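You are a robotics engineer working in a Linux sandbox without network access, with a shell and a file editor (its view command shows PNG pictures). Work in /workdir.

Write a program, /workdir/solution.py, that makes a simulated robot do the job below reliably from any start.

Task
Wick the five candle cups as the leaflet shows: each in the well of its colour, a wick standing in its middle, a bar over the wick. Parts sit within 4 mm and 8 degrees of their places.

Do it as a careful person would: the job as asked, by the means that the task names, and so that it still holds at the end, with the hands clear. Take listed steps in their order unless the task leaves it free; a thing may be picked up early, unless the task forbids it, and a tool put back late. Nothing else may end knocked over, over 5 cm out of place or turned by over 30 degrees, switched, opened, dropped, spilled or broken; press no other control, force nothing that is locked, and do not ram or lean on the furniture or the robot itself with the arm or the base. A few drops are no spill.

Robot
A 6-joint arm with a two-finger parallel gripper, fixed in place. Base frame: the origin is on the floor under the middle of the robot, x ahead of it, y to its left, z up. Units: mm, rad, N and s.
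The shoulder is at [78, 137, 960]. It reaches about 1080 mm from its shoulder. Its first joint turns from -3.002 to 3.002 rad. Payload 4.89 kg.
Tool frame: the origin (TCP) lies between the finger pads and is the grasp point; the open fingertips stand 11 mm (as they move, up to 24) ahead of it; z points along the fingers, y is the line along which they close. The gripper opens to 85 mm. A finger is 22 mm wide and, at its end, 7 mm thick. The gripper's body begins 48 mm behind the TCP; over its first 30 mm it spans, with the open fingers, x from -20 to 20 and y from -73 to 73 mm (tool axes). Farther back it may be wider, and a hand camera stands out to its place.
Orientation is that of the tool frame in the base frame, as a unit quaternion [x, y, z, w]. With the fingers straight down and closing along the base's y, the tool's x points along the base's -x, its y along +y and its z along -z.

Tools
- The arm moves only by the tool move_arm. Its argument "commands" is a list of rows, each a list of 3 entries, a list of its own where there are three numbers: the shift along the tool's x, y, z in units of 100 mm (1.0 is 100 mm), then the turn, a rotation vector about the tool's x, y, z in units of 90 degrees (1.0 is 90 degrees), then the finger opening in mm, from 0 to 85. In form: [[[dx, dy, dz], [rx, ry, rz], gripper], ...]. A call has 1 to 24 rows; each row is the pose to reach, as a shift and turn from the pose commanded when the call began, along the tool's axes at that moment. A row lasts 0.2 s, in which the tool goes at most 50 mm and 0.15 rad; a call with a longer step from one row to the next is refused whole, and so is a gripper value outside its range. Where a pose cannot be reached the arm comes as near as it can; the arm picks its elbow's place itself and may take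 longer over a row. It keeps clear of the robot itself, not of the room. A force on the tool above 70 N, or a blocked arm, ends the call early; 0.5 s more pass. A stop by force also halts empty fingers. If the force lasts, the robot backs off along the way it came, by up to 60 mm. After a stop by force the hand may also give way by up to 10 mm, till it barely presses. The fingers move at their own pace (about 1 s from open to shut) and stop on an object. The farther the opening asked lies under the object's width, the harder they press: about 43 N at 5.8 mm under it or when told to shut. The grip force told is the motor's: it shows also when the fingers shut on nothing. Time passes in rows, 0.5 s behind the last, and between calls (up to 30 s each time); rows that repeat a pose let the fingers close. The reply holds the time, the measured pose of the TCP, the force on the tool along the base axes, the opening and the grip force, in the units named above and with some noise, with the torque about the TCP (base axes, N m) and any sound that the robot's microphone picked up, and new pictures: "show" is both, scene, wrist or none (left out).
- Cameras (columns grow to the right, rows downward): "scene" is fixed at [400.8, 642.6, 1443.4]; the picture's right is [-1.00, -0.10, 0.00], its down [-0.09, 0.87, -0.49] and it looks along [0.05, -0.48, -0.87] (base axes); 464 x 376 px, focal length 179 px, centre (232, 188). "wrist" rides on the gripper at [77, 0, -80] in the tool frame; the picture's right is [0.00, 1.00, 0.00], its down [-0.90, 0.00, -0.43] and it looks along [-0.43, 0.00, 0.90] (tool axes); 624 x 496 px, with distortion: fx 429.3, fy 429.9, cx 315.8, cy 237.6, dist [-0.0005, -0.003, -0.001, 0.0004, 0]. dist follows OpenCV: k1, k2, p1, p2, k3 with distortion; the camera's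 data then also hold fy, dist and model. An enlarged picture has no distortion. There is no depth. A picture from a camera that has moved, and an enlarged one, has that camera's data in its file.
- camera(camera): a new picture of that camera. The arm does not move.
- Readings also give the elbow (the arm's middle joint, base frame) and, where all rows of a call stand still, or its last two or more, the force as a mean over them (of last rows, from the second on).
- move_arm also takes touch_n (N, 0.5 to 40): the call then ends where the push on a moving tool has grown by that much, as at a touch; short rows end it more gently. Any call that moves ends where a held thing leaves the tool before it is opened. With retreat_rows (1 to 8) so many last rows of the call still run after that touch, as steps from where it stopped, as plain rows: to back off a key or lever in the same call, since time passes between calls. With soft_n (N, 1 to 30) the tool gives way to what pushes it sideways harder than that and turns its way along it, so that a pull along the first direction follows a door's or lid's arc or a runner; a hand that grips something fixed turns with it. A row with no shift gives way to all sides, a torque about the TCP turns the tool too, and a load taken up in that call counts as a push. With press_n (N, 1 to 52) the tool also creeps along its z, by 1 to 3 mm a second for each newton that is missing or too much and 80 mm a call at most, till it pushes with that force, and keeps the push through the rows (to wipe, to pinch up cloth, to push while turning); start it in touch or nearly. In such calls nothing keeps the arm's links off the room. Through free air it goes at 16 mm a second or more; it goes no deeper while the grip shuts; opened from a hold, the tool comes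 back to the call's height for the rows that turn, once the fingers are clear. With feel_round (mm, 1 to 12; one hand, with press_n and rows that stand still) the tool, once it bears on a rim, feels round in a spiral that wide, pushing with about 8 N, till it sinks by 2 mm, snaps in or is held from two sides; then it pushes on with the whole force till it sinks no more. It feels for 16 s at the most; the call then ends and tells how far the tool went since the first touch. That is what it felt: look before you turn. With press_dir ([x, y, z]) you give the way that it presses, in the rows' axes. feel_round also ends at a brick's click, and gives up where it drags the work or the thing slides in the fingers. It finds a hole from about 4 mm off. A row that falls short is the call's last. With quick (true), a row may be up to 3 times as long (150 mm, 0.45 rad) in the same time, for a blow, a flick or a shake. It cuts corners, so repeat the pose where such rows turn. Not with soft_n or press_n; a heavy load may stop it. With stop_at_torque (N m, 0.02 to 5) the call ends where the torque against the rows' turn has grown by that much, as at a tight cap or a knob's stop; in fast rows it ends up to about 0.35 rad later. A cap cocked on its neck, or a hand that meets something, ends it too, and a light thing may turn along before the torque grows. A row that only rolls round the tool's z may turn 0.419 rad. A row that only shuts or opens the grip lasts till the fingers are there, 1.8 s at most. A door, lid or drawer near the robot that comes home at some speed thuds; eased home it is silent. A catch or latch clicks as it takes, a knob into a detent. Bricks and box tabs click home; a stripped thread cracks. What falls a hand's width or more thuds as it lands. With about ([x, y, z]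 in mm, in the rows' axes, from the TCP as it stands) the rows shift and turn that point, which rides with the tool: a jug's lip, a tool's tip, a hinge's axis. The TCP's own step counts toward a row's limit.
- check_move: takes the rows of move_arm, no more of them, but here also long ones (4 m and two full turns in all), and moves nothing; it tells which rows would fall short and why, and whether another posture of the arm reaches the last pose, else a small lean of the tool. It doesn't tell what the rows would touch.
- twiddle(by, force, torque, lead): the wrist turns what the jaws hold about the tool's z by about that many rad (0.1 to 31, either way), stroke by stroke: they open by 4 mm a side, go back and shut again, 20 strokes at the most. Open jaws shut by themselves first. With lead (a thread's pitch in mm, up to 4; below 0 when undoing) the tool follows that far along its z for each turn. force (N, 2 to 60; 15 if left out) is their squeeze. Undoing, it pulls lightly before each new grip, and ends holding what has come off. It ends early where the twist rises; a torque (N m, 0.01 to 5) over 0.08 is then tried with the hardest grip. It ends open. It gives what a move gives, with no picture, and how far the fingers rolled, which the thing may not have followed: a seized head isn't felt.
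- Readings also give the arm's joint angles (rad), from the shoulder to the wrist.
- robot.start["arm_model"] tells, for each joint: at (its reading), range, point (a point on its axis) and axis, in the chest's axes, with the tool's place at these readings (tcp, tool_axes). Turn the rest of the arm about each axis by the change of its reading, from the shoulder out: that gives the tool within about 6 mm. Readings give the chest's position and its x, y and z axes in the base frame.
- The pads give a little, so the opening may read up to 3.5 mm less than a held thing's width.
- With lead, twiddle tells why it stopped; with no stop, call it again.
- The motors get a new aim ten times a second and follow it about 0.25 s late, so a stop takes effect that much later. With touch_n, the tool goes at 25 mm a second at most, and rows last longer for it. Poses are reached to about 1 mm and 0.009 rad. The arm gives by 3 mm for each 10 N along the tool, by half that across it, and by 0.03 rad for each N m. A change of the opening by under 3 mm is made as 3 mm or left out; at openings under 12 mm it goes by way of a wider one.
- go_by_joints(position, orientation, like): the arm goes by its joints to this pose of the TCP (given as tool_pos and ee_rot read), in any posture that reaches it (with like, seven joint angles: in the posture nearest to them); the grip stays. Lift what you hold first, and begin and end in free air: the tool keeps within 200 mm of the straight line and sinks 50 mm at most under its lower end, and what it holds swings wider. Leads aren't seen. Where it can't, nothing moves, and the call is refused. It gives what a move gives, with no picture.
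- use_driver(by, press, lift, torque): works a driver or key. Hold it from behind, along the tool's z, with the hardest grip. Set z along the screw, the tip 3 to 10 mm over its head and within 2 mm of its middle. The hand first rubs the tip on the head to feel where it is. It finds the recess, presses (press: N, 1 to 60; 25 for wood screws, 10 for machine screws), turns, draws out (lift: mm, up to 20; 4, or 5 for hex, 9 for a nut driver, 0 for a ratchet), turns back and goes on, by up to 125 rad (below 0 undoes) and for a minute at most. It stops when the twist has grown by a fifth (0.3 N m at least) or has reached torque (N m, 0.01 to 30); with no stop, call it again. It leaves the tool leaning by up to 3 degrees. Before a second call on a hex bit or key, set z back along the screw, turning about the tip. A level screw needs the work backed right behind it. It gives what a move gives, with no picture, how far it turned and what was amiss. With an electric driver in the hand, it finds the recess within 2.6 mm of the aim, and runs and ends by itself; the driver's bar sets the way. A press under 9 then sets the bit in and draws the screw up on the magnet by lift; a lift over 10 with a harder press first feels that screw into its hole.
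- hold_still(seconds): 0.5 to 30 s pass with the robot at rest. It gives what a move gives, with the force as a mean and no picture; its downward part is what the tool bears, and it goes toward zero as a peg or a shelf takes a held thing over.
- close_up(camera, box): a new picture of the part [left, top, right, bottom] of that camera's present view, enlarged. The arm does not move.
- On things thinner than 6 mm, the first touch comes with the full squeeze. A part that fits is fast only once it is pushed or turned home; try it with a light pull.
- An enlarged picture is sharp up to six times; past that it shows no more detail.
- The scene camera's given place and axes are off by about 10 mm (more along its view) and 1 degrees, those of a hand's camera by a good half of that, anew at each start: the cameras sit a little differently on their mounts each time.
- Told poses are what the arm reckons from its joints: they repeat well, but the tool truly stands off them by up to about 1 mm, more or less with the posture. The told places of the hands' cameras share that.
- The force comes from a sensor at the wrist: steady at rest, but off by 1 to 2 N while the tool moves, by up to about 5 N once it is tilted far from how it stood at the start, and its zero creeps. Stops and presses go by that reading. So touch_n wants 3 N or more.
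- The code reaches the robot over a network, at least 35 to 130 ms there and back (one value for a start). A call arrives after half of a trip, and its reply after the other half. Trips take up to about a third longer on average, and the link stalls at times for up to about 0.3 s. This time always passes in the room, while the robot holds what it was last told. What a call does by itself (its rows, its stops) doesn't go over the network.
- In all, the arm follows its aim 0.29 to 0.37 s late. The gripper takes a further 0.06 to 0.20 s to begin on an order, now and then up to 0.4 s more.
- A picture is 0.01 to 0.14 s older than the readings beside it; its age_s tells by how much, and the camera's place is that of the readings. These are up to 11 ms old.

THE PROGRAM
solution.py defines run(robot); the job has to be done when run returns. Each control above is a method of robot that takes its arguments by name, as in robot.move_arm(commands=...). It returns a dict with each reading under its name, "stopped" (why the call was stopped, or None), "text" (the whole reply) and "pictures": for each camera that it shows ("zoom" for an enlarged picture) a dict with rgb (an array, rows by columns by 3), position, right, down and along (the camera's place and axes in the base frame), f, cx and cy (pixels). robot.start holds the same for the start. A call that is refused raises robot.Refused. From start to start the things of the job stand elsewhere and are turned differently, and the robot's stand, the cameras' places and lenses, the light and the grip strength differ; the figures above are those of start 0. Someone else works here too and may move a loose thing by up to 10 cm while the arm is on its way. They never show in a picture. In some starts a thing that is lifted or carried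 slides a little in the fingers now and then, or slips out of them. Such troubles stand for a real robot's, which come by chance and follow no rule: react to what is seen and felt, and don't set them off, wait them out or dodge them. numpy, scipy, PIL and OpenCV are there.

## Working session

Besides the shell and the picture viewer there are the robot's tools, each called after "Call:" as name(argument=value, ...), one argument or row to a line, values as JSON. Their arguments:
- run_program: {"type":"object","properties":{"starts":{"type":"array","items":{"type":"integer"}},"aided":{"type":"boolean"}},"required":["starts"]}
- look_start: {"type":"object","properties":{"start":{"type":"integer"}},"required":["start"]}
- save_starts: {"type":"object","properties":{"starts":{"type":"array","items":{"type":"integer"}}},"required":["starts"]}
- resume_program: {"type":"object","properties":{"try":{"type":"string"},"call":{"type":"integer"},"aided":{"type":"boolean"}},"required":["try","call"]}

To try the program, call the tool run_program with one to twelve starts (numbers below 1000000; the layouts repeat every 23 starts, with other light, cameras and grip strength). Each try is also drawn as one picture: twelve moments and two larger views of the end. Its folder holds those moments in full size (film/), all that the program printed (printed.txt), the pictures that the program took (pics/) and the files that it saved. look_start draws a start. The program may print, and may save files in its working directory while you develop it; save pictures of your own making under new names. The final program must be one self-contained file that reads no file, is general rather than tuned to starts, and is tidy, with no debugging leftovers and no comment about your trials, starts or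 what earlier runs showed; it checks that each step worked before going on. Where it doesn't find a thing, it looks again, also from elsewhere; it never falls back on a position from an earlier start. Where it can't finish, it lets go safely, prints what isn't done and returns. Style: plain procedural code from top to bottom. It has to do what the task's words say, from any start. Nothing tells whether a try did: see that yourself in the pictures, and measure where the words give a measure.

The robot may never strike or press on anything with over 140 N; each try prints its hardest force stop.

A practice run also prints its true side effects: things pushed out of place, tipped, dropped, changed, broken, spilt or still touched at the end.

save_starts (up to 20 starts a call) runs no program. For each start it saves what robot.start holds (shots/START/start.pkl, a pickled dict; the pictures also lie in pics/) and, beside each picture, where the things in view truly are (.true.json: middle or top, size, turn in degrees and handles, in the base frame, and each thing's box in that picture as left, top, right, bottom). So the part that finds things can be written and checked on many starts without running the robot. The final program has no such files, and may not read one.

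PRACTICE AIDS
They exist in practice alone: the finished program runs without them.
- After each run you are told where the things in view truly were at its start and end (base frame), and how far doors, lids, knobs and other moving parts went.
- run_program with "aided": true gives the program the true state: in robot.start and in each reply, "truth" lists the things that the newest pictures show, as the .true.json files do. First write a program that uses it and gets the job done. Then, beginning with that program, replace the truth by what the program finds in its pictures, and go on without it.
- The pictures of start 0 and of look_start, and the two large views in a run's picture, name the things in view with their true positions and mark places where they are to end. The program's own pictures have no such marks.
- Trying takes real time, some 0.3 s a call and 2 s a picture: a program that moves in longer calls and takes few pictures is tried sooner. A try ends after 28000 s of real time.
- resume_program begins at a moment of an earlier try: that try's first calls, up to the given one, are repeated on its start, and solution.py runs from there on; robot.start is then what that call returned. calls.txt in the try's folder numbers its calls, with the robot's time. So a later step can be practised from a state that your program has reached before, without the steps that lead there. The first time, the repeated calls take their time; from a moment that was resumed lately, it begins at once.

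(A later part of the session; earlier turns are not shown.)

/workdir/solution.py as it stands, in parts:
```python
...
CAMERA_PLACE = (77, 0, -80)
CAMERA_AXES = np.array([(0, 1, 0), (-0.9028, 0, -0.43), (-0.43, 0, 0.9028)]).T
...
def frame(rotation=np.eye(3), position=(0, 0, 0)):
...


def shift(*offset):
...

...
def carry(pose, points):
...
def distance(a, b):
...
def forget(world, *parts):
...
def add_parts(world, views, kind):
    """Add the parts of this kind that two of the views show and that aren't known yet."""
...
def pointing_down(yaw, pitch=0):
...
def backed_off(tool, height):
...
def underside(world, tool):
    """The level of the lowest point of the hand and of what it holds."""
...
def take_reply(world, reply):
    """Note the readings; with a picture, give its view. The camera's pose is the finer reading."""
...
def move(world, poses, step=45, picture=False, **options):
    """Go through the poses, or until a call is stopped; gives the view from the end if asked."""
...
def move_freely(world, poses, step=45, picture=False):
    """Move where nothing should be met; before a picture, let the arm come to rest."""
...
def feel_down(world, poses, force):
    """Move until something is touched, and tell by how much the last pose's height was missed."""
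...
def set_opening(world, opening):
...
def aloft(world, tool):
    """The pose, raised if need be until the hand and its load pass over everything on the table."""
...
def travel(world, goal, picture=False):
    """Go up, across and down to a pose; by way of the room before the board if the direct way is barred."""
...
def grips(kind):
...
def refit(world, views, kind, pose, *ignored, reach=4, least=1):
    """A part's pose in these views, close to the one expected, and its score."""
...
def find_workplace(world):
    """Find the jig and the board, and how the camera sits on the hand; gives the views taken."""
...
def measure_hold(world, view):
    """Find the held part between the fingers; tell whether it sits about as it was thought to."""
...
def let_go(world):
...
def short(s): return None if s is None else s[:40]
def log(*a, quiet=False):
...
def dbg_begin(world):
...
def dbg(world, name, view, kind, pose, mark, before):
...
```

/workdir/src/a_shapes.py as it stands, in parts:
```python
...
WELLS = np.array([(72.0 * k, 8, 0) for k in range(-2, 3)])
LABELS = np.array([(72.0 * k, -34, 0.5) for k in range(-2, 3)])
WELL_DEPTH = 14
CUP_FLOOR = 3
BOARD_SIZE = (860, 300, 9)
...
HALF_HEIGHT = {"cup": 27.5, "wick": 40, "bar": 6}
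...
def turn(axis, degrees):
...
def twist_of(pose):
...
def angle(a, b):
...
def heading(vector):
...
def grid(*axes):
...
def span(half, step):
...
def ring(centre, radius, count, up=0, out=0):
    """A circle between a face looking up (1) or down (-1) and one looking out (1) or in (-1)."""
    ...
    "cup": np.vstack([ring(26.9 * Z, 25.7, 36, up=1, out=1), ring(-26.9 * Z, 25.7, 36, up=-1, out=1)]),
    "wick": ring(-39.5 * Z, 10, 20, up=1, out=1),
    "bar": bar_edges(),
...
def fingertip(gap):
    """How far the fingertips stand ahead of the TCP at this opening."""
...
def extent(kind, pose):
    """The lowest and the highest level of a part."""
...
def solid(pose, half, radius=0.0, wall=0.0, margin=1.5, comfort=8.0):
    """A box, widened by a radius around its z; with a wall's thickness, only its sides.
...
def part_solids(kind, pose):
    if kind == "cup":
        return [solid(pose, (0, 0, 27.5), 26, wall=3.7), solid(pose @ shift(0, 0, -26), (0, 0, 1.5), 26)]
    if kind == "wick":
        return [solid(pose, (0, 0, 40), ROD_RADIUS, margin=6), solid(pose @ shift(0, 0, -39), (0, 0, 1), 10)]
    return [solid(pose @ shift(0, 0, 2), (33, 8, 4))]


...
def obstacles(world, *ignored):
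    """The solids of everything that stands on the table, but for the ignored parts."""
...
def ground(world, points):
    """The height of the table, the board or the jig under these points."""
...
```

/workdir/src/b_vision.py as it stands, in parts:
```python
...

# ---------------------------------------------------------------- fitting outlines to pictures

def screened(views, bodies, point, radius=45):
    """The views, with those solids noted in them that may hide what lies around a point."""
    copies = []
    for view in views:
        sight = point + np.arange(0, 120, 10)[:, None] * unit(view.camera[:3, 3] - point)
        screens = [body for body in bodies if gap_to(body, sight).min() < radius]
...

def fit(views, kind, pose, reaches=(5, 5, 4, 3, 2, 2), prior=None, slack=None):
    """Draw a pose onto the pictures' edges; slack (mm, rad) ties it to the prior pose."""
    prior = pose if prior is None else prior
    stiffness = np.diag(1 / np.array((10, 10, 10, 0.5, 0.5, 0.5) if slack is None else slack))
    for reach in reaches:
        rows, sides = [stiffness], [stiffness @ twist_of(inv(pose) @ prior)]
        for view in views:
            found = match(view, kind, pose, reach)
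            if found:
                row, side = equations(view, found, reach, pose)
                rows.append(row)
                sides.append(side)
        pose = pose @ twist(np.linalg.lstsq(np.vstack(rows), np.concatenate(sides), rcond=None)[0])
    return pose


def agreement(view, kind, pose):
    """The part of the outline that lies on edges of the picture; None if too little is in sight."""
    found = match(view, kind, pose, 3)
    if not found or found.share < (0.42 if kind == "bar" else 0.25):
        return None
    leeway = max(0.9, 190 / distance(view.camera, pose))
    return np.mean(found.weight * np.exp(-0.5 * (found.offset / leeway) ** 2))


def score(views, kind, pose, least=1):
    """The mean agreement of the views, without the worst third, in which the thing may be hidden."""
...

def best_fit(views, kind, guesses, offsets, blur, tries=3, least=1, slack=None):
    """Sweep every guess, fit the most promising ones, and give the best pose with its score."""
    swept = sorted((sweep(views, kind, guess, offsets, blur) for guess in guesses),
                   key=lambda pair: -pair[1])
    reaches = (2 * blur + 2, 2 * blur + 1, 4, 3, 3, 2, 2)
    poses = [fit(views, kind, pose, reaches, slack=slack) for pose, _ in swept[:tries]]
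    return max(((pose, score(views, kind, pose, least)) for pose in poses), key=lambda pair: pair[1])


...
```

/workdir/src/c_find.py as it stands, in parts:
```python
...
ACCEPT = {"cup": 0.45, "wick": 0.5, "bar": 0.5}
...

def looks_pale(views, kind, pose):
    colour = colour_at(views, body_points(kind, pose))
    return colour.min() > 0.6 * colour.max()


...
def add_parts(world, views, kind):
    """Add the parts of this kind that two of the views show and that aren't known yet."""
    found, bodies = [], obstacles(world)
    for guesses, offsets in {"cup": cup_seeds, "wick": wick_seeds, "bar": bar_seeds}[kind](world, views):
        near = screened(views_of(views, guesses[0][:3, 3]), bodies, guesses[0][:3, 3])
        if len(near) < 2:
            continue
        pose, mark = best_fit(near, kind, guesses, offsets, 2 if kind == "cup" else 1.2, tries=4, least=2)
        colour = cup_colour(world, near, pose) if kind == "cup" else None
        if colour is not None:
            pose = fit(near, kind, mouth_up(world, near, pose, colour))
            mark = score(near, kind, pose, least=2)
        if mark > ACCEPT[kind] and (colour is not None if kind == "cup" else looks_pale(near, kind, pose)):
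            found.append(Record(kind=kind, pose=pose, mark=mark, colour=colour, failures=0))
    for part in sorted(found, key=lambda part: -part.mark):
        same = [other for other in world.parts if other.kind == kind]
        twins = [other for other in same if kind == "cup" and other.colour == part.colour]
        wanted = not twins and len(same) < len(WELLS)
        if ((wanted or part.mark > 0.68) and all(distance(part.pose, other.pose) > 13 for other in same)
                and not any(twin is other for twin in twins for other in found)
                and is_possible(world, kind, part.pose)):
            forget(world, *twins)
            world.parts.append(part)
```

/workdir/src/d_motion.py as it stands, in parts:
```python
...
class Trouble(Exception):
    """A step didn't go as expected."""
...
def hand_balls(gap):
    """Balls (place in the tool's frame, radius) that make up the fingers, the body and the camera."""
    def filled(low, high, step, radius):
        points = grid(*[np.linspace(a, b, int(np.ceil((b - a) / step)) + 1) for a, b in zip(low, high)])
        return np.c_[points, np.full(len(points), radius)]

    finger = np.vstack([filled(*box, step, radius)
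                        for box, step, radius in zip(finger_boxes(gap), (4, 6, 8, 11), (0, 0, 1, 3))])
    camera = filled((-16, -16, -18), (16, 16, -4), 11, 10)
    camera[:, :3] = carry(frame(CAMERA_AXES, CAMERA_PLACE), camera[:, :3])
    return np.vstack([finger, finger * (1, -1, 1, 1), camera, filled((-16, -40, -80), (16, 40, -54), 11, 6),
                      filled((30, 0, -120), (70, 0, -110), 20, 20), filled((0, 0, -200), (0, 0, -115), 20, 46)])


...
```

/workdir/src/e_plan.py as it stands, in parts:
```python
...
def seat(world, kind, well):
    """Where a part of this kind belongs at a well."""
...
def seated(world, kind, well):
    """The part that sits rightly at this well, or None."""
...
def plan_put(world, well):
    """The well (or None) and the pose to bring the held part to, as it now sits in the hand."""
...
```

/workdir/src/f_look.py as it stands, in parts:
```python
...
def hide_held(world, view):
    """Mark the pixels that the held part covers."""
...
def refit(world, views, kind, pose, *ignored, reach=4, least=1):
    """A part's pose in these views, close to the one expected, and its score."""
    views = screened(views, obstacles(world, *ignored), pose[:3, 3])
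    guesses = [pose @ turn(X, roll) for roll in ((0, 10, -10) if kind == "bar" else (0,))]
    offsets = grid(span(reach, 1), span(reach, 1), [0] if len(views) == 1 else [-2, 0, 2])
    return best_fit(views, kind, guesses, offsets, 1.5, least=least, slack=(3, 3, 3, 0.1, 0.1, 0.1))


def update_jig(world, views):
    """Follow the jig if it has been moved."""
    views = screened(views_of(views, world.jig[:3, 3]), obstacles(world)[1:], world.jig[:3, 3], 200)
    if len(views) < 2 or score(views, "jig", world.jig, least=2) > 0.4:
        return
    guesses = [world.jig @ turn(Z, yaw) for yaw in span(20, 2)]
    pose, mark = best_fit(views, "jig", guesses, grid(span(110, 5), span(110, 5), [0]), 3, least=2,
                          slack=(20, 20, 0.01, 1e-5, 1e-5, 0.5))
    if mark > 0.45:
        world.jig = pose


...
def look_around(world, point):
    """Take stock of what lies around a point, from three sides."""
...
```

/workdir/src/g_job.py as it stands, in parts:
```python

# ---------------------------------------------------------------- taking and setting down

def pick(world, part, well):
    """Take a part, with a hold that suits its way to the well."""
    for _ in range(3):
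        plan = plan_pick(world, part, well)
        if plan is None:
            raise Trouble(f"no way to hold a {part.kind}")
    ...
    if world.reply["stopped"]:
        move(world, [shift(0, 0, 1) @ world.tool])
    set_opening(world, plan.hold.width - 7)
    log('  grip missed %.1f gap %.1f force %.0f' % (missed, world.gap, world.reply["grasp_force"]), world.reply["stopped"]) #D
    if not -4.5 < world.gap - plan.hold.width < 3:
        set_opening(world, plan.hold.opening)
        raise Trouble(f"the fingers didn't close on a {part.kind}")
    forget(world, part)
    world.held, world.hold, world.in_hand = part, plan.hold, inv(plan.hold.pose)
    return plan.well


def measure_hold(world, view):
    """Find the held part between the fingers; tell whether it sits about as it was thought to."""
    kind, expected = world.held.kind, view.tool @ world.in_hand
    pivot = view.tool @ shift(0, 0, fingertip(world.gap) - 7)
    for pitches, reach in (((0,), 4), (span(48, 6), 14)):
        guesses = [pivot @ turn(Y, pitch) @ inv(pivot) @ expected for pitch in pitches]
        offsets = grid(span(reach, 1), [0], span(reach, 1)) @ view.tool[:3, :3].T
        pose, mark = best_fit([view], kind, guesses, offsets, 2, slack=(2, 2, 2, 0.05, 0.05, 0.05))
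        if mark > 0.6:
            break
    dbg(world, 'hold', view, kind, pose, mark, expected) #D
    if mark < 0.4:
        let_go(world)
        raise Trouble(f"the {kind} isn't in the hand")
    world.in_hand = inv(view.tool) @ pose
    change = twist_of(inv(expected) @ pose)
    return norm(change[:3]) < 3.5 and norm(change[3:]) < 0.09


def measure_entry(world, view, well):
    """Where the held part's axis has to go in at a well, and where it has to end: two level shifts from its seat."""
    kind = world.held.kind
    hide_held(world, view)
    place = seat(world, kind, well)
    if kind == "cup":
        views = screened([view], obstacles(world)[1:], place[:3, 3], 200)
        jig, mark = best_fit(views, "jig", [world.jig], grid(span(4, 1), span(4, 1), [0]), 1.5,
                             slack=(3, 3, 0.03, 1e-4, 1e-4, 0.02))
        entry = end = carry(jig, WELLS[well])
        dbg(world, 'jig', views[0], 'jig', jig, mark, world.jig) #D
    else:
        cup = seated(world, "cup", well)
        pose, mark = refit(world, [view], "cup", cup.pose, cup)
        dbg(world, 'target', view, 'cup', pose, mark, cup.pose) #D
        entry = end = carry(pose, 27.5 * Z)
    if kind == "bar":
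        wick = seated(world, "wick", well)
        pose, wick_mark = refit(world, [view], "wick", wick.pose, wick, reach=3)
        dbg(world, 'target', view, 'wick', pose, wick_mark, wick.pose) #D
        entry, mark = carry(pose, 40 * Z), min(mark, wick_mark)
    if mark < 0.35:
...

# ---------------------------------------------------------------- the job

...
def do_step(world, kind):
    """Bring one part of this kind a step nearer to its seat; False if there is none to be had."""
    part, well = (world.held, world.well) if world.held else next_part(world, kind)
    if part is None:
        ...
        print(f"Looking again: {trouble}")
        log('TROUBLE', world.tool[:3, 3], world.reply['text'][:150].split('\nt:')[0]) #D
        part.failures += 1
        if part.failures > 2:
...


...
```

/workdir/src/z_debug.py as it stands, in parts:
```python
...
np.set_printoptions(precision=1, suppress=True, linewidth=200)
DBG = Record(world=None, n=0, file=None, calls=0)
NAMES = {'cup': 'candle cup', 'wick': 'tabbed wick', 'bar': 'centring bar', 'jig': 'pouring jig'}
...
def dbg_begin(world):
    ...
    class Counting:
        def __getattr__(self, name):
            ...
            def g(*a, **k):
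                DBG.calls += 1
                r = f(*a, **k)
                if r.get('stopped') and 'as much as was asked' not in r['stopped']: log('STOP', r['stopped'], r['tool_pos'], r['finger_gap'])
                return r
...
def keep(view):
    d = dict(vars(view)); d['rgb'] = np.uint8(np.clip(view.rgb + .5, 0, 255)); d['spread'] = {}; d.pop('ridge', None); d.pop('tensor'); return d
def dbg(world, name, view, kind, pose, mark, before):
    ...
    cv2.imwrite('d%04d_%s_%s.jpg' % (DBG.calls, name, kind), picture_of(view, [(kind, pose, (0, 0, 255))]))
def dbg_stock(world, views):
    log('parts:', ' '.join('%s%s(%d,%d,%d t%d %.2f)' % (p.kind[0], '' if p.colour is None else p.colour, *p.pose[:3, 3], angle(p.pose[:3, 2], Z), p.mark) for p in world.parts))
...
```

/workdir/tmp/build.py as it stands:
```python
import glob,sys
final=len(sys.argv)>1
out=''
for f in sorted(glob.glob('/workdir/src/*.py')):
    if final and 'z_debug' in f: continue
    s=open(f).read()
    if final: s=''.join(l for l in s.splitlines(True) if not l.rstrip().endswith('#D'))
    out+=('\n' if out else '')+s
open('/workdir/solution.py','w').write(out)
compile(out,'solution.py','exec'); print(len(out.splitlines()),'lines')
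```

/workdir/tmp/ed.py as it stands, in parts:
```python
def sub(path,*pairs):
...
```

View /workdir/tmp/x1.png

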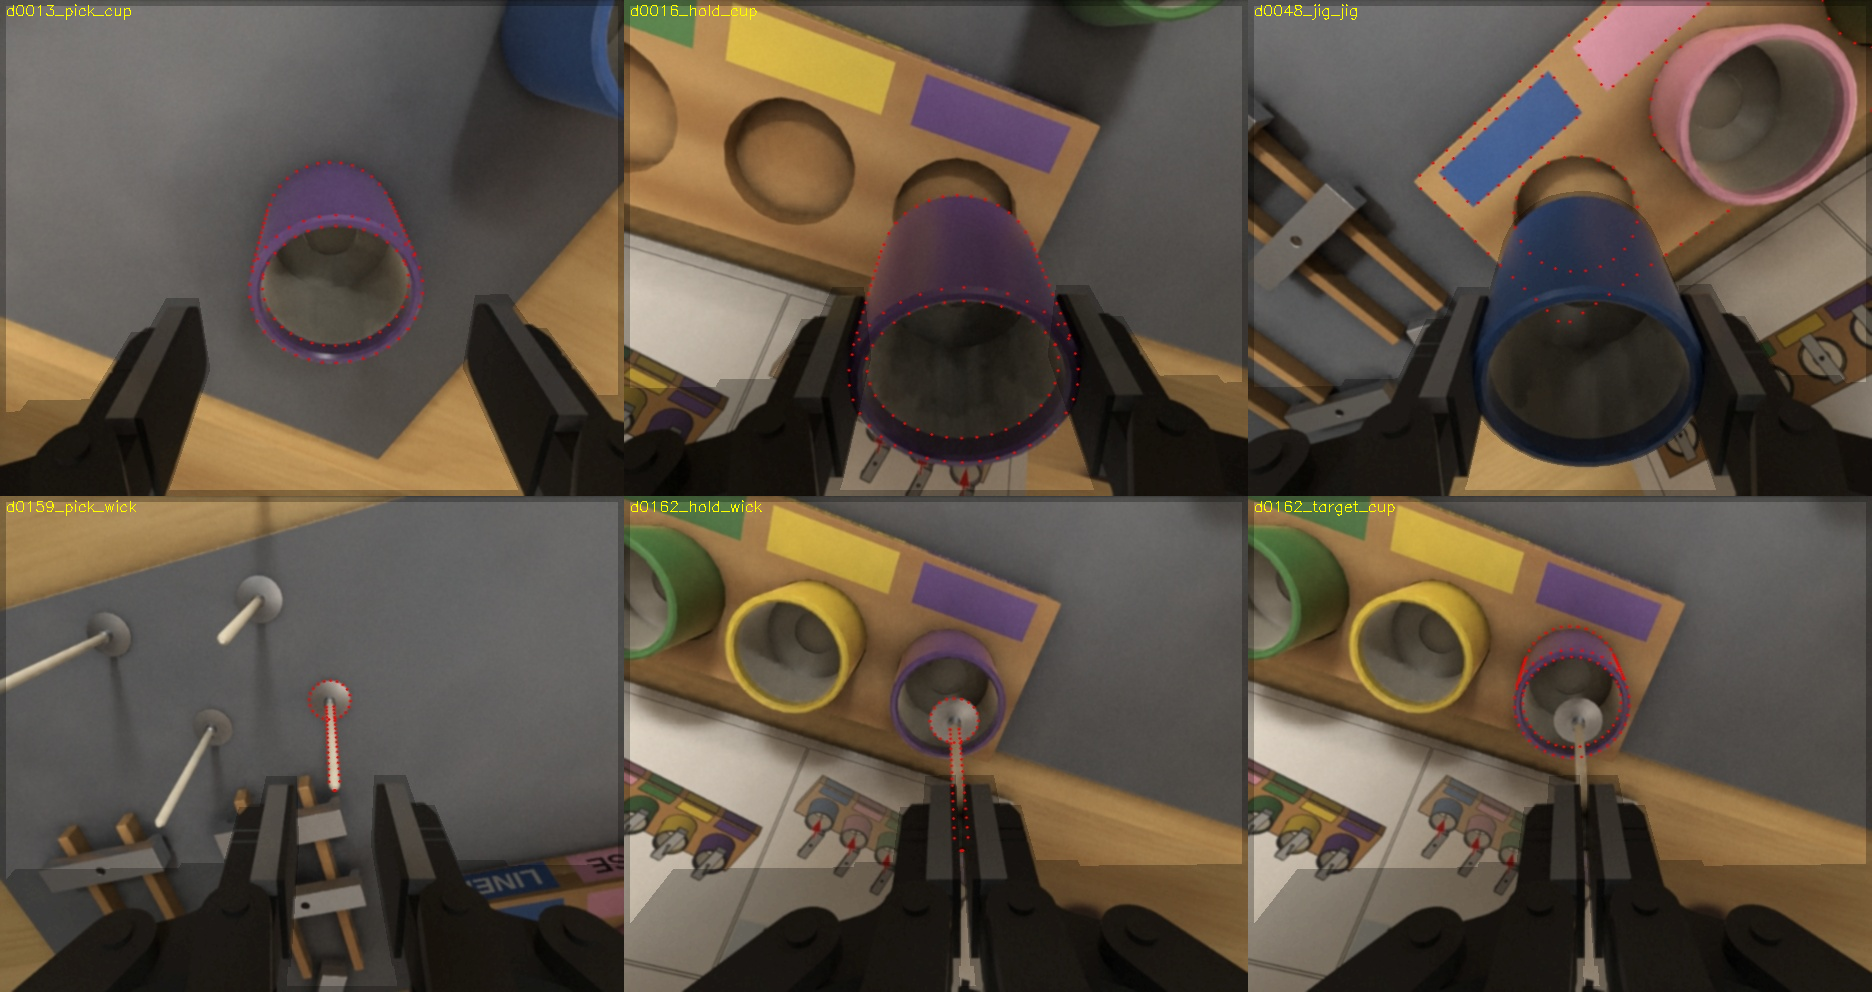

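```bash
cd /workdir; python tmp/build.py; cat >> solution.py <<'E'

def run(robot):
    start = robot.start
    world = Record(robot=robot, offset=np.zeros(3), mount=np.eye(4), opening=85, parts=[], held=None, jig=None,
                   shoulder=np.add(start["chest position"], start["arm_model"]["point"][0]))
    take_reply(world, start); dbg_begin(world)
    global SURVEY
    SURVEY=[(180, -190, 110, 10), (260, -150, 60, 10)]
    views=find_workplace(world)
    add_parts(world,views,'cup'); add_parts(world,views,'wick')
    mode=int(start['tool_pos'][0]>200)
    if mode:
        spot=carry(world.board,(-190,-100,0)); spot[:2]=(60,480) 
        spot=carry(world.board,(70,-20,0))
        for gap,pitch,yaw in ((3,0,90),(3,45,0),(3,30,0),(3,-45,180),(3,-55,180),(3,-65,180),(3,62,0)):
            world.opening=gap
            T=shift(*spot)@pointing_down(yaw,pitch)
            z=underside(world,T); T=shift(0,0,spot[2]-z)@T
            travel(world,shift(0,0,12)@T)
            feel_down(world,[shift(0,0,-25)@T],4)
            log('pitch',pitch,'model underside %.1f'%(underside(world,world.tool)-spot[2]),'tcp h %.1f'%(world.tool[2,3]-spot[2]),world.reply['force'],world.reply['moment'],short(world.reply['stopped']))
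        travel(world,aloft(world,world.tool)); return
    cup=min([p for p in world.parts if p.kind=='cup'],key=lambda p:distance(p.pose,world.jig))
    wick=min([p for p in world.parts if p.kind=='wick'],key=lambda p:distance(p.pose,world.jig))
    G=grips('wick')[0]
    A=pointing_down(90,0)
    for k,off in enumerate((1.5,3,5,-2)):
        world.opening=21
        T=shift(*carry(wick.pose,25*Z))@A@shift(0,0,-24)
        v=travel(world,shift(0,0,30)@T,picture=True); feel_down(world,[T],4); set_opening(world,0)
        world.held,world.hold,world.in_hand=wick,G,inv(world.tool)@wick.pose; forget(world,wick)
        goal=shift(*(cup.pose[:3,3]+19.5*Z))@frame(wick.pose[:3,:3]) if k==0 else shift(*(cup.pose[:3,3]+19.5*Z))@frame(A[:3,:3]@G.pose[:3,:3].T)
        if k: world.in_hand=inv(G.pose)
        v=travel(world,shift(0,0,68)@goal@inv(world.in_hand),picture=True)
        measure_hold(world,v); pose,mark=refit(world,[v],'cup',cup.pose,cup); dbg(world,'target',v,'cup',pose,mark,cup.pose)
        T=shift(*(carry(pose,27.5*Z)-goal[:3,3])[:2],0)@goal@inv(world.in_hand)
        for dx,dy in ([(0,0),(1,0),(2,0),(4,0),(8,0),(-1,0),(-2,0),(0,1),(0,2),(0,-1),(0,-2)] if k==0 else [])+[(off,0)]:
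            move_freely(world,[shift(dx,dy,10)@T]*2,step=25)
            m=feel_down(world,[shift(dx,dy,-4)@T],3)-4
            log('at',world.tool[:2,3]-T[:2,3],'h %.1f'%m,world.reply['force'])
            if (dx,dy)!=(off,0): move(world,[shift(0,0,8)@world.tool])
        wick.pose=world.tool@world.in_hand; let_go(world); world.parts.append(wick)
        v=move_freely(world,[backed_off(world.tool,40)],picture=True)
        log([(t['name'][:6],t['centre'],t['tilt']) for t in world.reply['truth'] if norm(np.subtract(t['centre'],cup.pose[:3,3]))<30])
        pose,mark=refit(world,[v],'wick',wick.pose,wick,reach=6); dbg(world,'left',v,'wick',pose,mark,wick.pose); wick.pose=pose
        if k==1:
            travel(world,shift(*(cup.pose[:3,3]+(0,0,60)))@pointing_down(90,18)@shift(*-(CAMERA_PLACE+200*CAMERA_AXES[:,2])))
            o=world.robot.close_up(camera='wrist',box=[232,170,392,300]); cv2.imwrite('z.png',o['pictures']['zoom']['rgb'][:,:,::-1])
E
python -c "
import pickle
for s in (2,3,8): print(s,pickle.load(open(f'/workdir/shots/{s}/start.pkl','rb'))['tool_pos'])"
```

```text
1478 lines
2 [76.6, 590.4, 1015.8]
3 [439.1, 283.7, 1034.7]
8 [540.8, 146.9, 1076.4]
```

Call:
run_program(
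  starts=[2,3],
  aided=true,
)

```text
start 2: the program ran to its end; ended at 126 s after 72 calls; force stops 0; side effects: none; picture: runs/009_start2/film.png
truly, at the start (base frame, mm): pouring jig middle [208.0, 723.0, 762.0], turned 0.0 degrees; candle cup middle [-128.0, 659.0, 776.0], turned 52.0 degrees; tabbed wick middle [421.0, 442.0, 780.0], turned -171.0 degrees; centring bar middle [458.0, 610.0, 763.0], turned 0.0 degrees; candle cup middle [249.0, 527.0, 776.0], turned 41.0 degrees; tabbed wick middle [438.0, 499.0, 789.0], turned 64.0 degrees; centring bar middle [558.0, 611.0, 763.0], turned 0.0 degrees; candle cup middle [39.0, 614.0, 776.0], turned -146.0 degrees; tabbed wick middle [509.0, 497.0, 789.0], turned 0.0 degrees; centring bar middle [458.0, 660.0, 763.0], turned 0.0 degrees; candle cup middle [18.0, 503.0, 776.0], turned -31.0 degrees; tabbed wick middle [419.0, 552.0, 789.0], turned 0.0 degrees; centring bar middle [540.0, 742.0, 755.0], turned -21.0 degrees; candle cup middle [-164.0, 554.0, 776.0], turned -72.0 degrees; tabbed wick middle [479.0, 552.0, 789.0], turned 0.0 degrees; centring bar middle [469.0, 761.0, 752.0], turned -112.0 degrees
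truly, at the end (base frame, mm): pouring jig middle [208.0, 723.0, 762.0], turned 0.0 degrees; tabbed wick middle [421.0, 442.0, 780.0], turned -171.0 degrees; centring bar middle [458.0, 610.0, 763.0], turned 0.0 degrees; candle cup middle [247.0, 525.0, 776.0], turned 41.0 degrees; tabbed wick middle [438.0, 499.0, 789.0], turned 64.0 degrees; centring bar middle [558.0, 611.0, 763.0], turned 0.0 degrees; candle cup middle [39.0, 614.0, 776.0], turned -146.0 degrees; tabbed wick middle [509.0, 497.0, 789.0], turned 0.0 degrees; centring bar middle [458.0, 660.0, 763.0], turned 0.0 degrees; tabbed wick middle [246.0, 525.0, 795.0], turned -50.0 degrees; centring bar middle [540.0, 742.0, 755.0], turned -21.0 degrees; tabbed wick middle [479.0, 552.0, 789.0], turned 0.0 degrees; centring bar middle [469.0, 761.0, 752.0], turned -112.0 degrees; candle board middle [208.0, 624.0, 750.0], turned 0.0 degrees; candle leaflet middle [196.0, 902.0, 873.0], turned 0.0 degrees

start 3: the program ran to its end; ended at 73 s after 23 calls; force stops 0; side effects: none; picture: runs/009_start3/film.png
truly, at the start (base frame, mm): pouring jig middle [205.0, 684.0, 762.0], turned 0.0 degrees; candle cup middle [-23.0, 447.0, 776.0], turned 81.0 degrees; centring bar middle [428.0, 585.0, 761.0], turned 48.0 degrees; candle cup middle [-61.0, 572.0, 776.0], turned -63.0 degrees; tabbed wick middle [445.0, 457.0, 789.0], turned 0.0 degrees; centring bar middle [555.0, 570.0, 763.0], turned 0.0 degrees; candle cup middle [-169.0, 564.0, 776.0], turned 39.0 degrees; tabbed wick middle [533.0, 456.0, 789.0], turned 147.0 degrees; centring bar middle [490.0, 735.0, 752.0], turned -145.0 degrees; candle cup middle [-137.0, 476.0, 776.0], turned -119.0 degrees; tabbed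 wick middle [415.0, 512.0, 789.0], turned 0.0 degrees; centring bar middle [555.0, 608.0, 763.0], turned -165.0 degrees; candle cup middle [173.0, 475.0, 776.0], turned 165.0 degrees; tabbed wick middle [475.0, 512.0, 789.0], turned 0.0 degrees; centring bar middle [455.0, 670.0, 763.0], turned 0.0 degrees
truly, at the end (base frame, mm): pouring jig middle [205.0, 684.0, 762.0], turned 0.0 degrees; candle cup middle [-23.0, 447.0, 776.0], turned 81.0 degrees; centring bar middle [428.0, 585.0, 761.0], turned 48.0 degrees; candle cup middle [-61.0, 572.0, 776.0], turned -63.0 degrees; candle cup middle [-169.0, 564.0, 776.0], turned 39.0 degrees; centring bar middle [490.0, 735.0, 752.0], turned -145.0 degrees; candle cup middle [-137.0, 476.0, 776.0], turned -119.0 degrees; centring bar middle [555.0, 608.0, 763.0], turned -165.0 degrees; candle cup middle [173.0, 475.0, 776.0], turned 165.0 degrees; centring bar middle [455.0, 670.0, 763.0], turned 0.0 degrees; candle board middle [205.0, 585.0, 750.0], turned 0.0 degrees; candle leaflet middle [205.0, 845.0, 873.0], turned 0.0 degrees
```

```bash
cd /workdir; cat runs/009_start*/log.txt | cut -c1-200
```

```text
   5    20s jig [208.  723.1 774.1] 0.2727149895888885 board [207.7 624.7 749.1] 0.2532861032103664 mount [-3.7  3.9  7.3]
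   9    36s     hold wick mark 0.84 d [ 0.4  1.5 -2.2] rot [-0.5  0.   0. ] vs truth [-0.2  1.4 -1.9] tilt 0/0
   9    36s     target cup mark 0.81 d [0.2 0.  0.7] rot [0.1 0.  0. ] vs truth [0.1 0.2 0.8] tilt 0/0
  11    39s at [-0.4  0.1] h -2.3 [-0.6, 0.6, 0.8]
  14    43s at [ 1.1 -0.3] h -0.5 [-0.2, 0.3, 0.6]
  17    46s at [2.4 0.4] h 0.2 [-0.3, 0.0, 1.4]
  20    50s at [ 4.4 -0.2] h 1.2 [-0.2, -0.2, 1.6]
  23    53s at [7.8 0.1] h 2.7 [-0.8, 0.4, 1.5]
  26    57s at [-0.8  0.6] h -0.2 [0.0, 1.3, 0.6]
  29    61s at [-1.4  0. ] h 0.1 [0.0, 0.5, 0.6]
  32    64s at [0.4 1.1] h -0.5 [-0.5, 1.3, 0.7]
  35    68s at [-0.   2.3] h -2.2 [-0.1, 0.1, 1.3]
  38    72s at [ 0.3 -0.3] h 0.2 [-0.5, 1.2, 1.0]
  41    76s at [-0.3 -2. ] h 1.3 [0.1, 0.7, 1.2]
  44    79s at [2.1 0. ] h 0.3 [-0.4, 0.5, 1.0]
  46    82s [('candle', [249.0, 526.0, 776.0], 0), ('tabbed', [248.0, 528.0, 796.0], 6)]
  46    82s     left wick mark 0.60 d [-4.3  6.3 -2.1] rot [-0.5 -1.1  0.1] vs truth [-1.   5.6 -2.2] tilt 1/6
  50    90s     hold wick mark 0.76 d [-0.  -5.  -3.1] rot [ 0.2  2.3 -0. ] vs truth [ 0.4  0.6 -4.8] tilt 3/5
  50    90s     target cup mark 0.84 d [-1.4 -1.7  0.6] rot [0.1 0.  0. ] vs truth [0.5 0.5 0.7] tilt 0/0
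  52    93s at [3.1 0.1] h -3.0 [-0.7, -0.1, 0.8]
  54    96s [('candle', [247.0, 525.0, 776.0], 0), ('tabbed', [245.0, 528.0, 796.0], 9)]
  54    96s     left wick mark 0.41 d [-3.6  2.9  0.4] rot [-0.8  0.6  0. ] vs truth [ 1.6  0.6 -3. ] tilt 1/9
  60   106s     hold wick mark 0.77 d [ 0.1 -3.2  2.5] rot [ 0.3  1.1 -0. ] vs truth [-0.  -2.6 -1.1] tilt 1/7
  60   106s     target cup mark 0.81 d [-1.5 -1.8  0.9] rot [ 0.1  0.1 -0. ] vs truth [0.4 0.4 1. ] tilt 0/0
  62   109s at [ 5.1 -0. ] h 1.6 [-0.9, -0.1, 1.2]
  64   112s [('candle', [247.0, 525.0, 776.0], 0), ('tabbed', [246.0, 525.0, 795.0], 0)]
  64   112s     left wick mark 0.79 d [-6.   0.6 -2.4] rot [-0.2  0.2  0. ] vs truth [ 0.4  1.  -0.2] tilt 0/0
  68   120s     hold wick mark 0.86 d [-0.  -0.3  1.2] rot [ 0.   0.2 -0. ] vs truth [0.4 0.1 0.8] tilt 1/0
  68   120s     target cup mark 0.82 d [-1.5 -1.7  1. ] rot [0.1 0.1 0. ] vs truth [0.4 0.5 1.1] tilt 0/0
  70   123s at [-1.7  0.1] h 1.8 [0.3, -0.2, 0.1]
  72   126s [('candle', [247.0, 525.0, 776.0], 0), ('tabbed', [246.0, 525.0, 795.0], 0)]
  72   126s     left wick mark 0.78 d [ 0.7 -0.3 -2.1] rot [ 0.3 -0.3 -0.1] vs truth [ 0.7 -0.   0.3] tilt 0/0
   5    19s jig [205.7 685.9 774.5] -0.06458964769978764 board [205.5 587.5 749.5] -0.1120549957646108 mount [-1.2 -0.3  5.7]
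   7    30s pitch 0 model underside -0.7 tcp h 23.3 [-0.2, -0.1, 0.7] [0.02, -0.02, 0.01] stopped in row 2: the force on the tool 
  10    38s pitch 45 model underside -0.8 tcp h 23.8 [-0.2, 0.2, 2.3] [-0.11, -0.1, 0.1] stopped in row 2: the force on the tool 
  12    43s pitch 30 model underside -0.7 tcp h 25.5 [0.1, 1.1, 0.6] [-0.12, -0.03, 0.08] stopped in row 2: the force on the tool 
  15    53s pitch -45 model underside -0.7 tcp h 23.9 [-0.1, 0.9, 0.8] [-0.08, -0.09, 0.07] stopped in row 2: the force on the tool 
  17    57s pitch -55 model underside -8.5 tcp h 32.7 [-1.3, 1.1, 0.3] [-0.09, -0.17, 0.11] stopped in row 2: the force on the tool 
  19    62s pitch -65 model underside -5.3 tcp h 56.7 [-1.2, 1.3, 1.0] [-0.09, -0.22, 0.13] stopped in row 2: the force on the tool 
  22    72s pitch 62 model underside -0.8 tcp h 20.1 [-1.4, 1.1, 1.7] [-0.13, -0.3, 0.17] stopped in row 2: the force on the tool 
```

```bash
cd /workdir; df -h . | tail -1
python - <<'E'
exec(open('tmp/ed.py').read())
sub('a_shapes.py',('WELL_DEPTH = 14','WELL_DEPTH = 12'),('CUP_FLOOR = 3','CUP_FLOOR = 6.5'),('ring(-39.5 * Z, 10, 20, up=1, out=1)','ring(-39.5 * Z, 9.9, 20, up=1, out=1)'),
('solid(pose @ shift(0, 0, -26), (0, 0, 1.5), 26)','solid(pose @ shift(0, 0, -25), (0, 0, 2.5), 26)'))
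sub('b_vision.py',
('''    """Draw a pose onto the pictures' edges; slack (mm, rad) ties it to the prior pose."""
    prior = pose if prior is None else prior
    stiffness = np.diag(1 / np.array((10, 10, 10, 0.5, 0.5, 0.5) if slack is None else slack))
''','''    """Draw a pose onto the pictures' edges; slack (mm and rad, base axes) ties it to where it began."""
    prior = pose
    stiffness = np.diag(1 / np.array(slack)) @ np.kron(np.eye(2), pose[:3, :3])
'''),
("reaches=(5, 5, 4, 3, 2, 2), prior=None, slack=None)","reaches=(5, 5, 4, 3, 2, 2), slack=LOOSE)"),
("least=1, slack=None)","least=1, slack=LOOSE)"),
('''# ---------------------------------------------------------------- fitting outlines to pictures
''','''# ---------------------------------------------------------------- fitting outlines to pictures

LOOSE = (10, 10, 10, 0.5, 0.5, 0.5)
FLAT = (20, 20, 0.01, 1e-5, 1e-5, 0.5)
LEAST_SHARE = {"cup": 0.25, "wick": 0.25, "bar": 0.42, "jig": 0.1, "board": 0.1}

'''),
('found.share < (0.42 if kind == "bar" else 0.25):','found.share < LEAST_SHARE[kind]:'),
(''', 4,
                       slack=(20, 20, 0.01, 1e-5, 1e-5, 0.5))''',', 4, slack=FLAT)'))
sub('d_motion.py',('camera = filled((-16, -16, -18), (16, 16, -4), 11, 10)','camera = filled((-16, -14, -17), (16, 14, -5), 11, 9)'))
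sub('f_look.py',(''', least=2,
                          slack=(20, 20, 0.01, 1e-5, 1e-5, 0.5))''',', least=2, slack=FLAT)'),
('''    guesses = [pose @ turn(X, roll) for roll in ((0, 10, -10) if kind == "bar" else (0,))]
    offsets = grid(span(reach, 1), span(reach, 1), [0] if len(views) == 1 else [-2, 0, 2])
    return best_fit(views, kind, guesses, offsets, 1.5, least=least, slack=(3, 3, 3, 0.1, 0.1, 0.1))
''','''    guesses = [pose] + [pose @ turn(X, roll) for roll in (10, -10) if kind == "bar"]
    offsets = grid(span(reach, 1), span(reach, 1), [0] if len(views) == 1 else [-2, 0, 2])
    slack = (3, 3, 0.2 if len(views) == 1 else 3, 0.1, 0.1, 0.1)
    pose, mark = best_fit(views, kind, guesses, offsets, 1.5, least=least, slack=slack)
    return settled(world, kind, pose), mark


def tipped(wick, degrees, yaw=0):
    """A wick's pose, tipped about its tab toward this heading in its own frame."""
    return wick @ shift(0, 0, -40) @ turn(Z, yaw) @ turn(Y, degrees) @ turn(Z, -yaw) @ shift(0, 0, 40)


def refit_in_cup(world, view, cup, *ignored):
    """The pose and the score of a wick that stands or leans in a cup at this pose."""
    upright = shift(*cup[:3, 3] + (CUP_FLOOR + 12.5) * Z)
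    guesses = [upright] + [shift(0, 0, tilt / 6) @ tipped(upright, tilt, yaw)
                           for tilt in (3, 6, 9, 13) for yaw in range(0, 360, 30)]
    views = screened([view], obstacles(world, *ignored), upright[:3, 3])
    return best_fit(views, "wick", guesses, grid(span(2, 1), span(2, 1), [0]), 1.5, tries=6,
                    slack=(2, 2, 0.1, 0.05, 0.05, 0.05))
'''))
sub('c_find.py',('''def looks_pale(''','''def settled(world, kind, pose):
    """The pose of a cup or wick that stands flat on the ground, put exactly there."""
    height = ground(world, pose[:3, 3]) + HALF_HEIGHT[kind]
    if kind == "bar" or abs(pose[2, 3] - height) > 2.5 or angle(pose[:3, 2], Z) > 2.5:
        return pose
    return shift(*pose[:2, 3], height) @ turn(Z, heading(pose[:3, 0]))


def looks_pale('''),
("Record(kind=kind, pose=pose, mark","Record(kind=kind, pose=settled(world, kind, pose), mark"))
s=open('src/g_job.py').read()
i=s.index('def measure_hold'); j=s.index('# ---------------------------------------------------------------- the job')
s=s[:i]+'''def measure_hold(world, view):
    """Find the held part between the fingers; tell whether it sits about as it was thought to."""
    kind, expected = world.held.kind, view.tool @ world.in_hand
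    pivot = view.tool @ shift(0, 0, fingertip(world.gap) - 7)
    for pitches, reach in (((0,), 4), (span(48, 6), 14)):
        guesses = [pivot @ turn(Y, pitch) @ inv(pivot) @ expected for pitch in pitches]
        offsets = grid(span(reach, 1), [0], span(reach, 1)) @ view.tool[:3, :3].T
        pose, mark = best_fit([view], kind, guesses, offsets, 2, slack=(2, 2, 2, 0.05, 0.05, 0.05))
        if mark > 0.6:
            break
    if kind == "wick" and reach == 4:
        steady = fit([view], kind, expected, slack=(1, 1, 0.3, 0.02, 0.02, 0.02))
        if distance(steady, expected) < 1.5 and score([view], kind, steady) > mark - 0.04:
            pose = steady
    dbg(world, 'hold', view, kind, pose, mark, expected) #D
    if mark < 0.4:
        let_go(world)
        raise Trouble(f"the {kind} isn't in the hand")
    world.in_hand = inv(view.tool) @ pose
    change = twist_of(inv(expected) @ pose)
    return norm(change[:3]) < 3.5 and norm(change[3:]) < 0.09


def measure_entry(world, view, well):
    """Where the held part has to go in at a well, and where it has to end: two level shifts from its seat."""
    kind = world.held.kind
    hide_held(world, view)
    place = seat(world, kind, well)
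    if kind == "cup":
        views = screened([view], obstacles(world)[1:], place[:3, 3], 200)
        jig, mark = best_fit(views, "jig", [world.jig], grid(span(4, 1), span(4, 1), [0]), 1.5, slack=FLAT)
        entry = end = carry(jig, WELLS[well])
        dbg(world, 'jig', views[0], 'jig', jig, mark, world.jig) #D
    else:
        views = screened([view], obstacles(world, seated(world, "cup", well)), place[:3, 3])
        cup, mark = best_fit(views, "cup", [seat(world, "cup", well)], grid(span(4, 1), span(4, 1), [0]), 1.5,
                             slack=FLAT)
        dbg(world, 'target', views[0], 'cup', cup, mark, seat(world, "cup", well)) #D
        entry = end = cup[:3, 3]
    if kind == "bar":
        wick, wick_mark = refit_in_cup(world, view, cup, seated(world, "wick", well))
        dbg(world, 'target', view, 'wick', wick, wick_mark, seated(world, "wick", well).pose) #D
        entry, mark = carry(wick, 40 * Z), min(mark, wick_mark)
    if mark < 0.35:
        raise Trouble(f"the place for the {kind} isn't as it was")
    return [shift(*(point - place[:3, 3])[:2], 0) for point in (entry, end)]


def let_go(world):
    if world.held:
        world.held = None
        set_opening(world, world.hold.opening)


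def insert(world, view, well, goal):
    """Lower the held part into its seat, and tell whether it got there.

    A wick comes down tipped and a little short, and then slides until the tab's low edge meets the wall
    of the recess in the cup's floor.
    """
    kind, hand = world.held.kind, inv(world.in_hand)
    entry, end = [offset @ goal @ shift(-1.7 if kind == "wick" else 0, 0, 0) @ hand
                  for offset in measure_entry(world, view, well)]
    move_freely(world, [shift(0, 0, LOOK_HEIGHT[kind] - 6) @ entry, shift(0, 0, ENTRY_HEIGHT[kind] + 10) @ entry], step=25)
    path = [shift(0, 0, ENTRY_HEIGHT[kind] - 8) @ entry, shift(0, 0, -3) @ end]
    missed = feel_down(world, path, 8 if kind == "cup" else 3) - 3
    log('  put missed %.1f' % missed, 'off', (world.tool[:3, 3] - path[-1][:3, 3])[:2], 'force', world.reply['force'], short(world.reply["stopped"])) #D
    if missed > (5 if kind == "wick" else 2.5):
        move(world, [shift(0, 0, LOOK_HEIGHT[kind] - missed) @ world.tool], step=20)
        return False
    if kind == "wick":
        home = shift(*3.7 * goal[:2, 0], missed) @ end
        move(world, [home, home], step=1.5, touch_n=4)
        log('  slid off', (world.tool[:3, 3] - home[:3, 3]), 'force', world.reply['force'], short(world.reply["stopped"])) #D
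    return True


def put(world, well):
    """Set the held part into its seat at a well, or else onto the board, and see how it came to rest."""
    part, kind = world.held, world.held.kind
    for _ in range(5):
        target, goal = plan_put(world, well)
        if goal is None:
            raise Trouble(f"no way to set down the {kind}")
        if kind == "wick" and target is not None:
            goal = tipped(goal, 8)
        hover = shift(0, 0, 25 if target is None else LOOK_HEIGHT[kind]) @ goal
        if kind == "bar" and target is not None:
            toward_camera = (goal @ inv(world.in_hand))[:3, 0] @ goal[:3, 1]
            hover = hover @ shift(0, -np.copysign(15, toward_camera), 0)
        view = travel(world, hover @ inv(world.in_hand), picture=True)
        if not measure_hold(world, view):
            continue
        if target is None:
            feel_down(world, [shift(0, 0, -6) @ goal @ inv(world.in_hand)], 3)
            break
        if insert(world, view, target, goal):
            break
    else:
        raise Trouble(f"the {kind} doesn't go into its place")
    part.pose = world.tool @ world.in_hand if target is None else seat(world, kind, target)
    let_go(world)
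    world.parts.append(part)
    rise = extent(kind, part.pose)[1] + (45 if kind == "bar" else 25) - underside(world, world.tool)
    view = move_freely(world, [backed_off(world.tool, 8), backed_off(world.tool, rise)], step=30, picture=True)
    if target is not None:
        if kind == "wick":
            pose, mark = refit_in_cup(world, view, seat(world, "cup", target), part)
        else:
            pose, mark = refit(world, [view], kind, part.pose, part)
        dbg(world, 'left', view, kind, pose, mark, part.pose) #D
        part.pose = pose
        if mark > ACCEPT[kind] and seated(world, kind, target):
            return
    look_around(world, part.pose[:3, 3])


'''+s[j:]
s=s.replace('''# ---------------------------------------------------------------- taking and setting down
''','''# ---------------------------------------------------------------- taking and setting down

# How far over its seat a part is held for the look before it goes in, and how far over it begins to go in.
LOOK_HEIGHT = {"cup": 58, "wick": 66, "bar": 52}
ENTRY_HEIGHT = {"cup": WELL_DEPTH, "wick": 48, "bar": CUP_FLOOR + 25}

''')
s=s.replace('''    world.held, world.hold, world.in_hand = part, plan.hold, inv(plan.hold.pose)
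''','''    error = (inv(world.tool) @ tool)[:3, 3]
    world.held, world.hold, world.in_hand = part, plan.hold, shift(error[0], 0, error[2]) @ inv(plan.hold.pose)
''')
open('src/g_job.py','w').write(s)
sub('z_debug.py',('''                DBG.calls += 1
''','''                DBG.calls += 1
                if world.reply['t'] > CAP: log('CAP'); raise SystemError('cap')
'''),("DBG = Record(","CAP = 750\nDBG = Record("),
('''def dbg_stock(''','''    pickle.dump(dict(view=keep(view), kind=kind, pose=pose, before=before, truth=world.reply.get('truth'), jig=world.jig), open('d%04d_%s_%s.pkl' % (DBG.calls, name, kind), 'wb'))
def dbg_stock('''),
("d['rgb'] = np.uint8(np.clip(view.rgb + .5, 0, 255)); d['spread'] = {};","d['rgb'] = cv2.imencode('.png', DBG.world.reply['pictures']['wrist']['rgb'])[1]; d['pic'] = {k: v for k, v in DBG.world.reply['pictures']['wrist'].items() if k != 'rgb'}; d['mount'] = DBG.world.mount; d['free'] = cv2.imencode('.png', view.free)[1]; d['spread'] = {};"))
sub('g_job.py',("world.reply['text'][:150].split('\\nt:')[0])","trouble)"))
E
python tmp/build.py
```

```text
/dev/vda        252G  2.0G   80G   3% /
1537 lines
```

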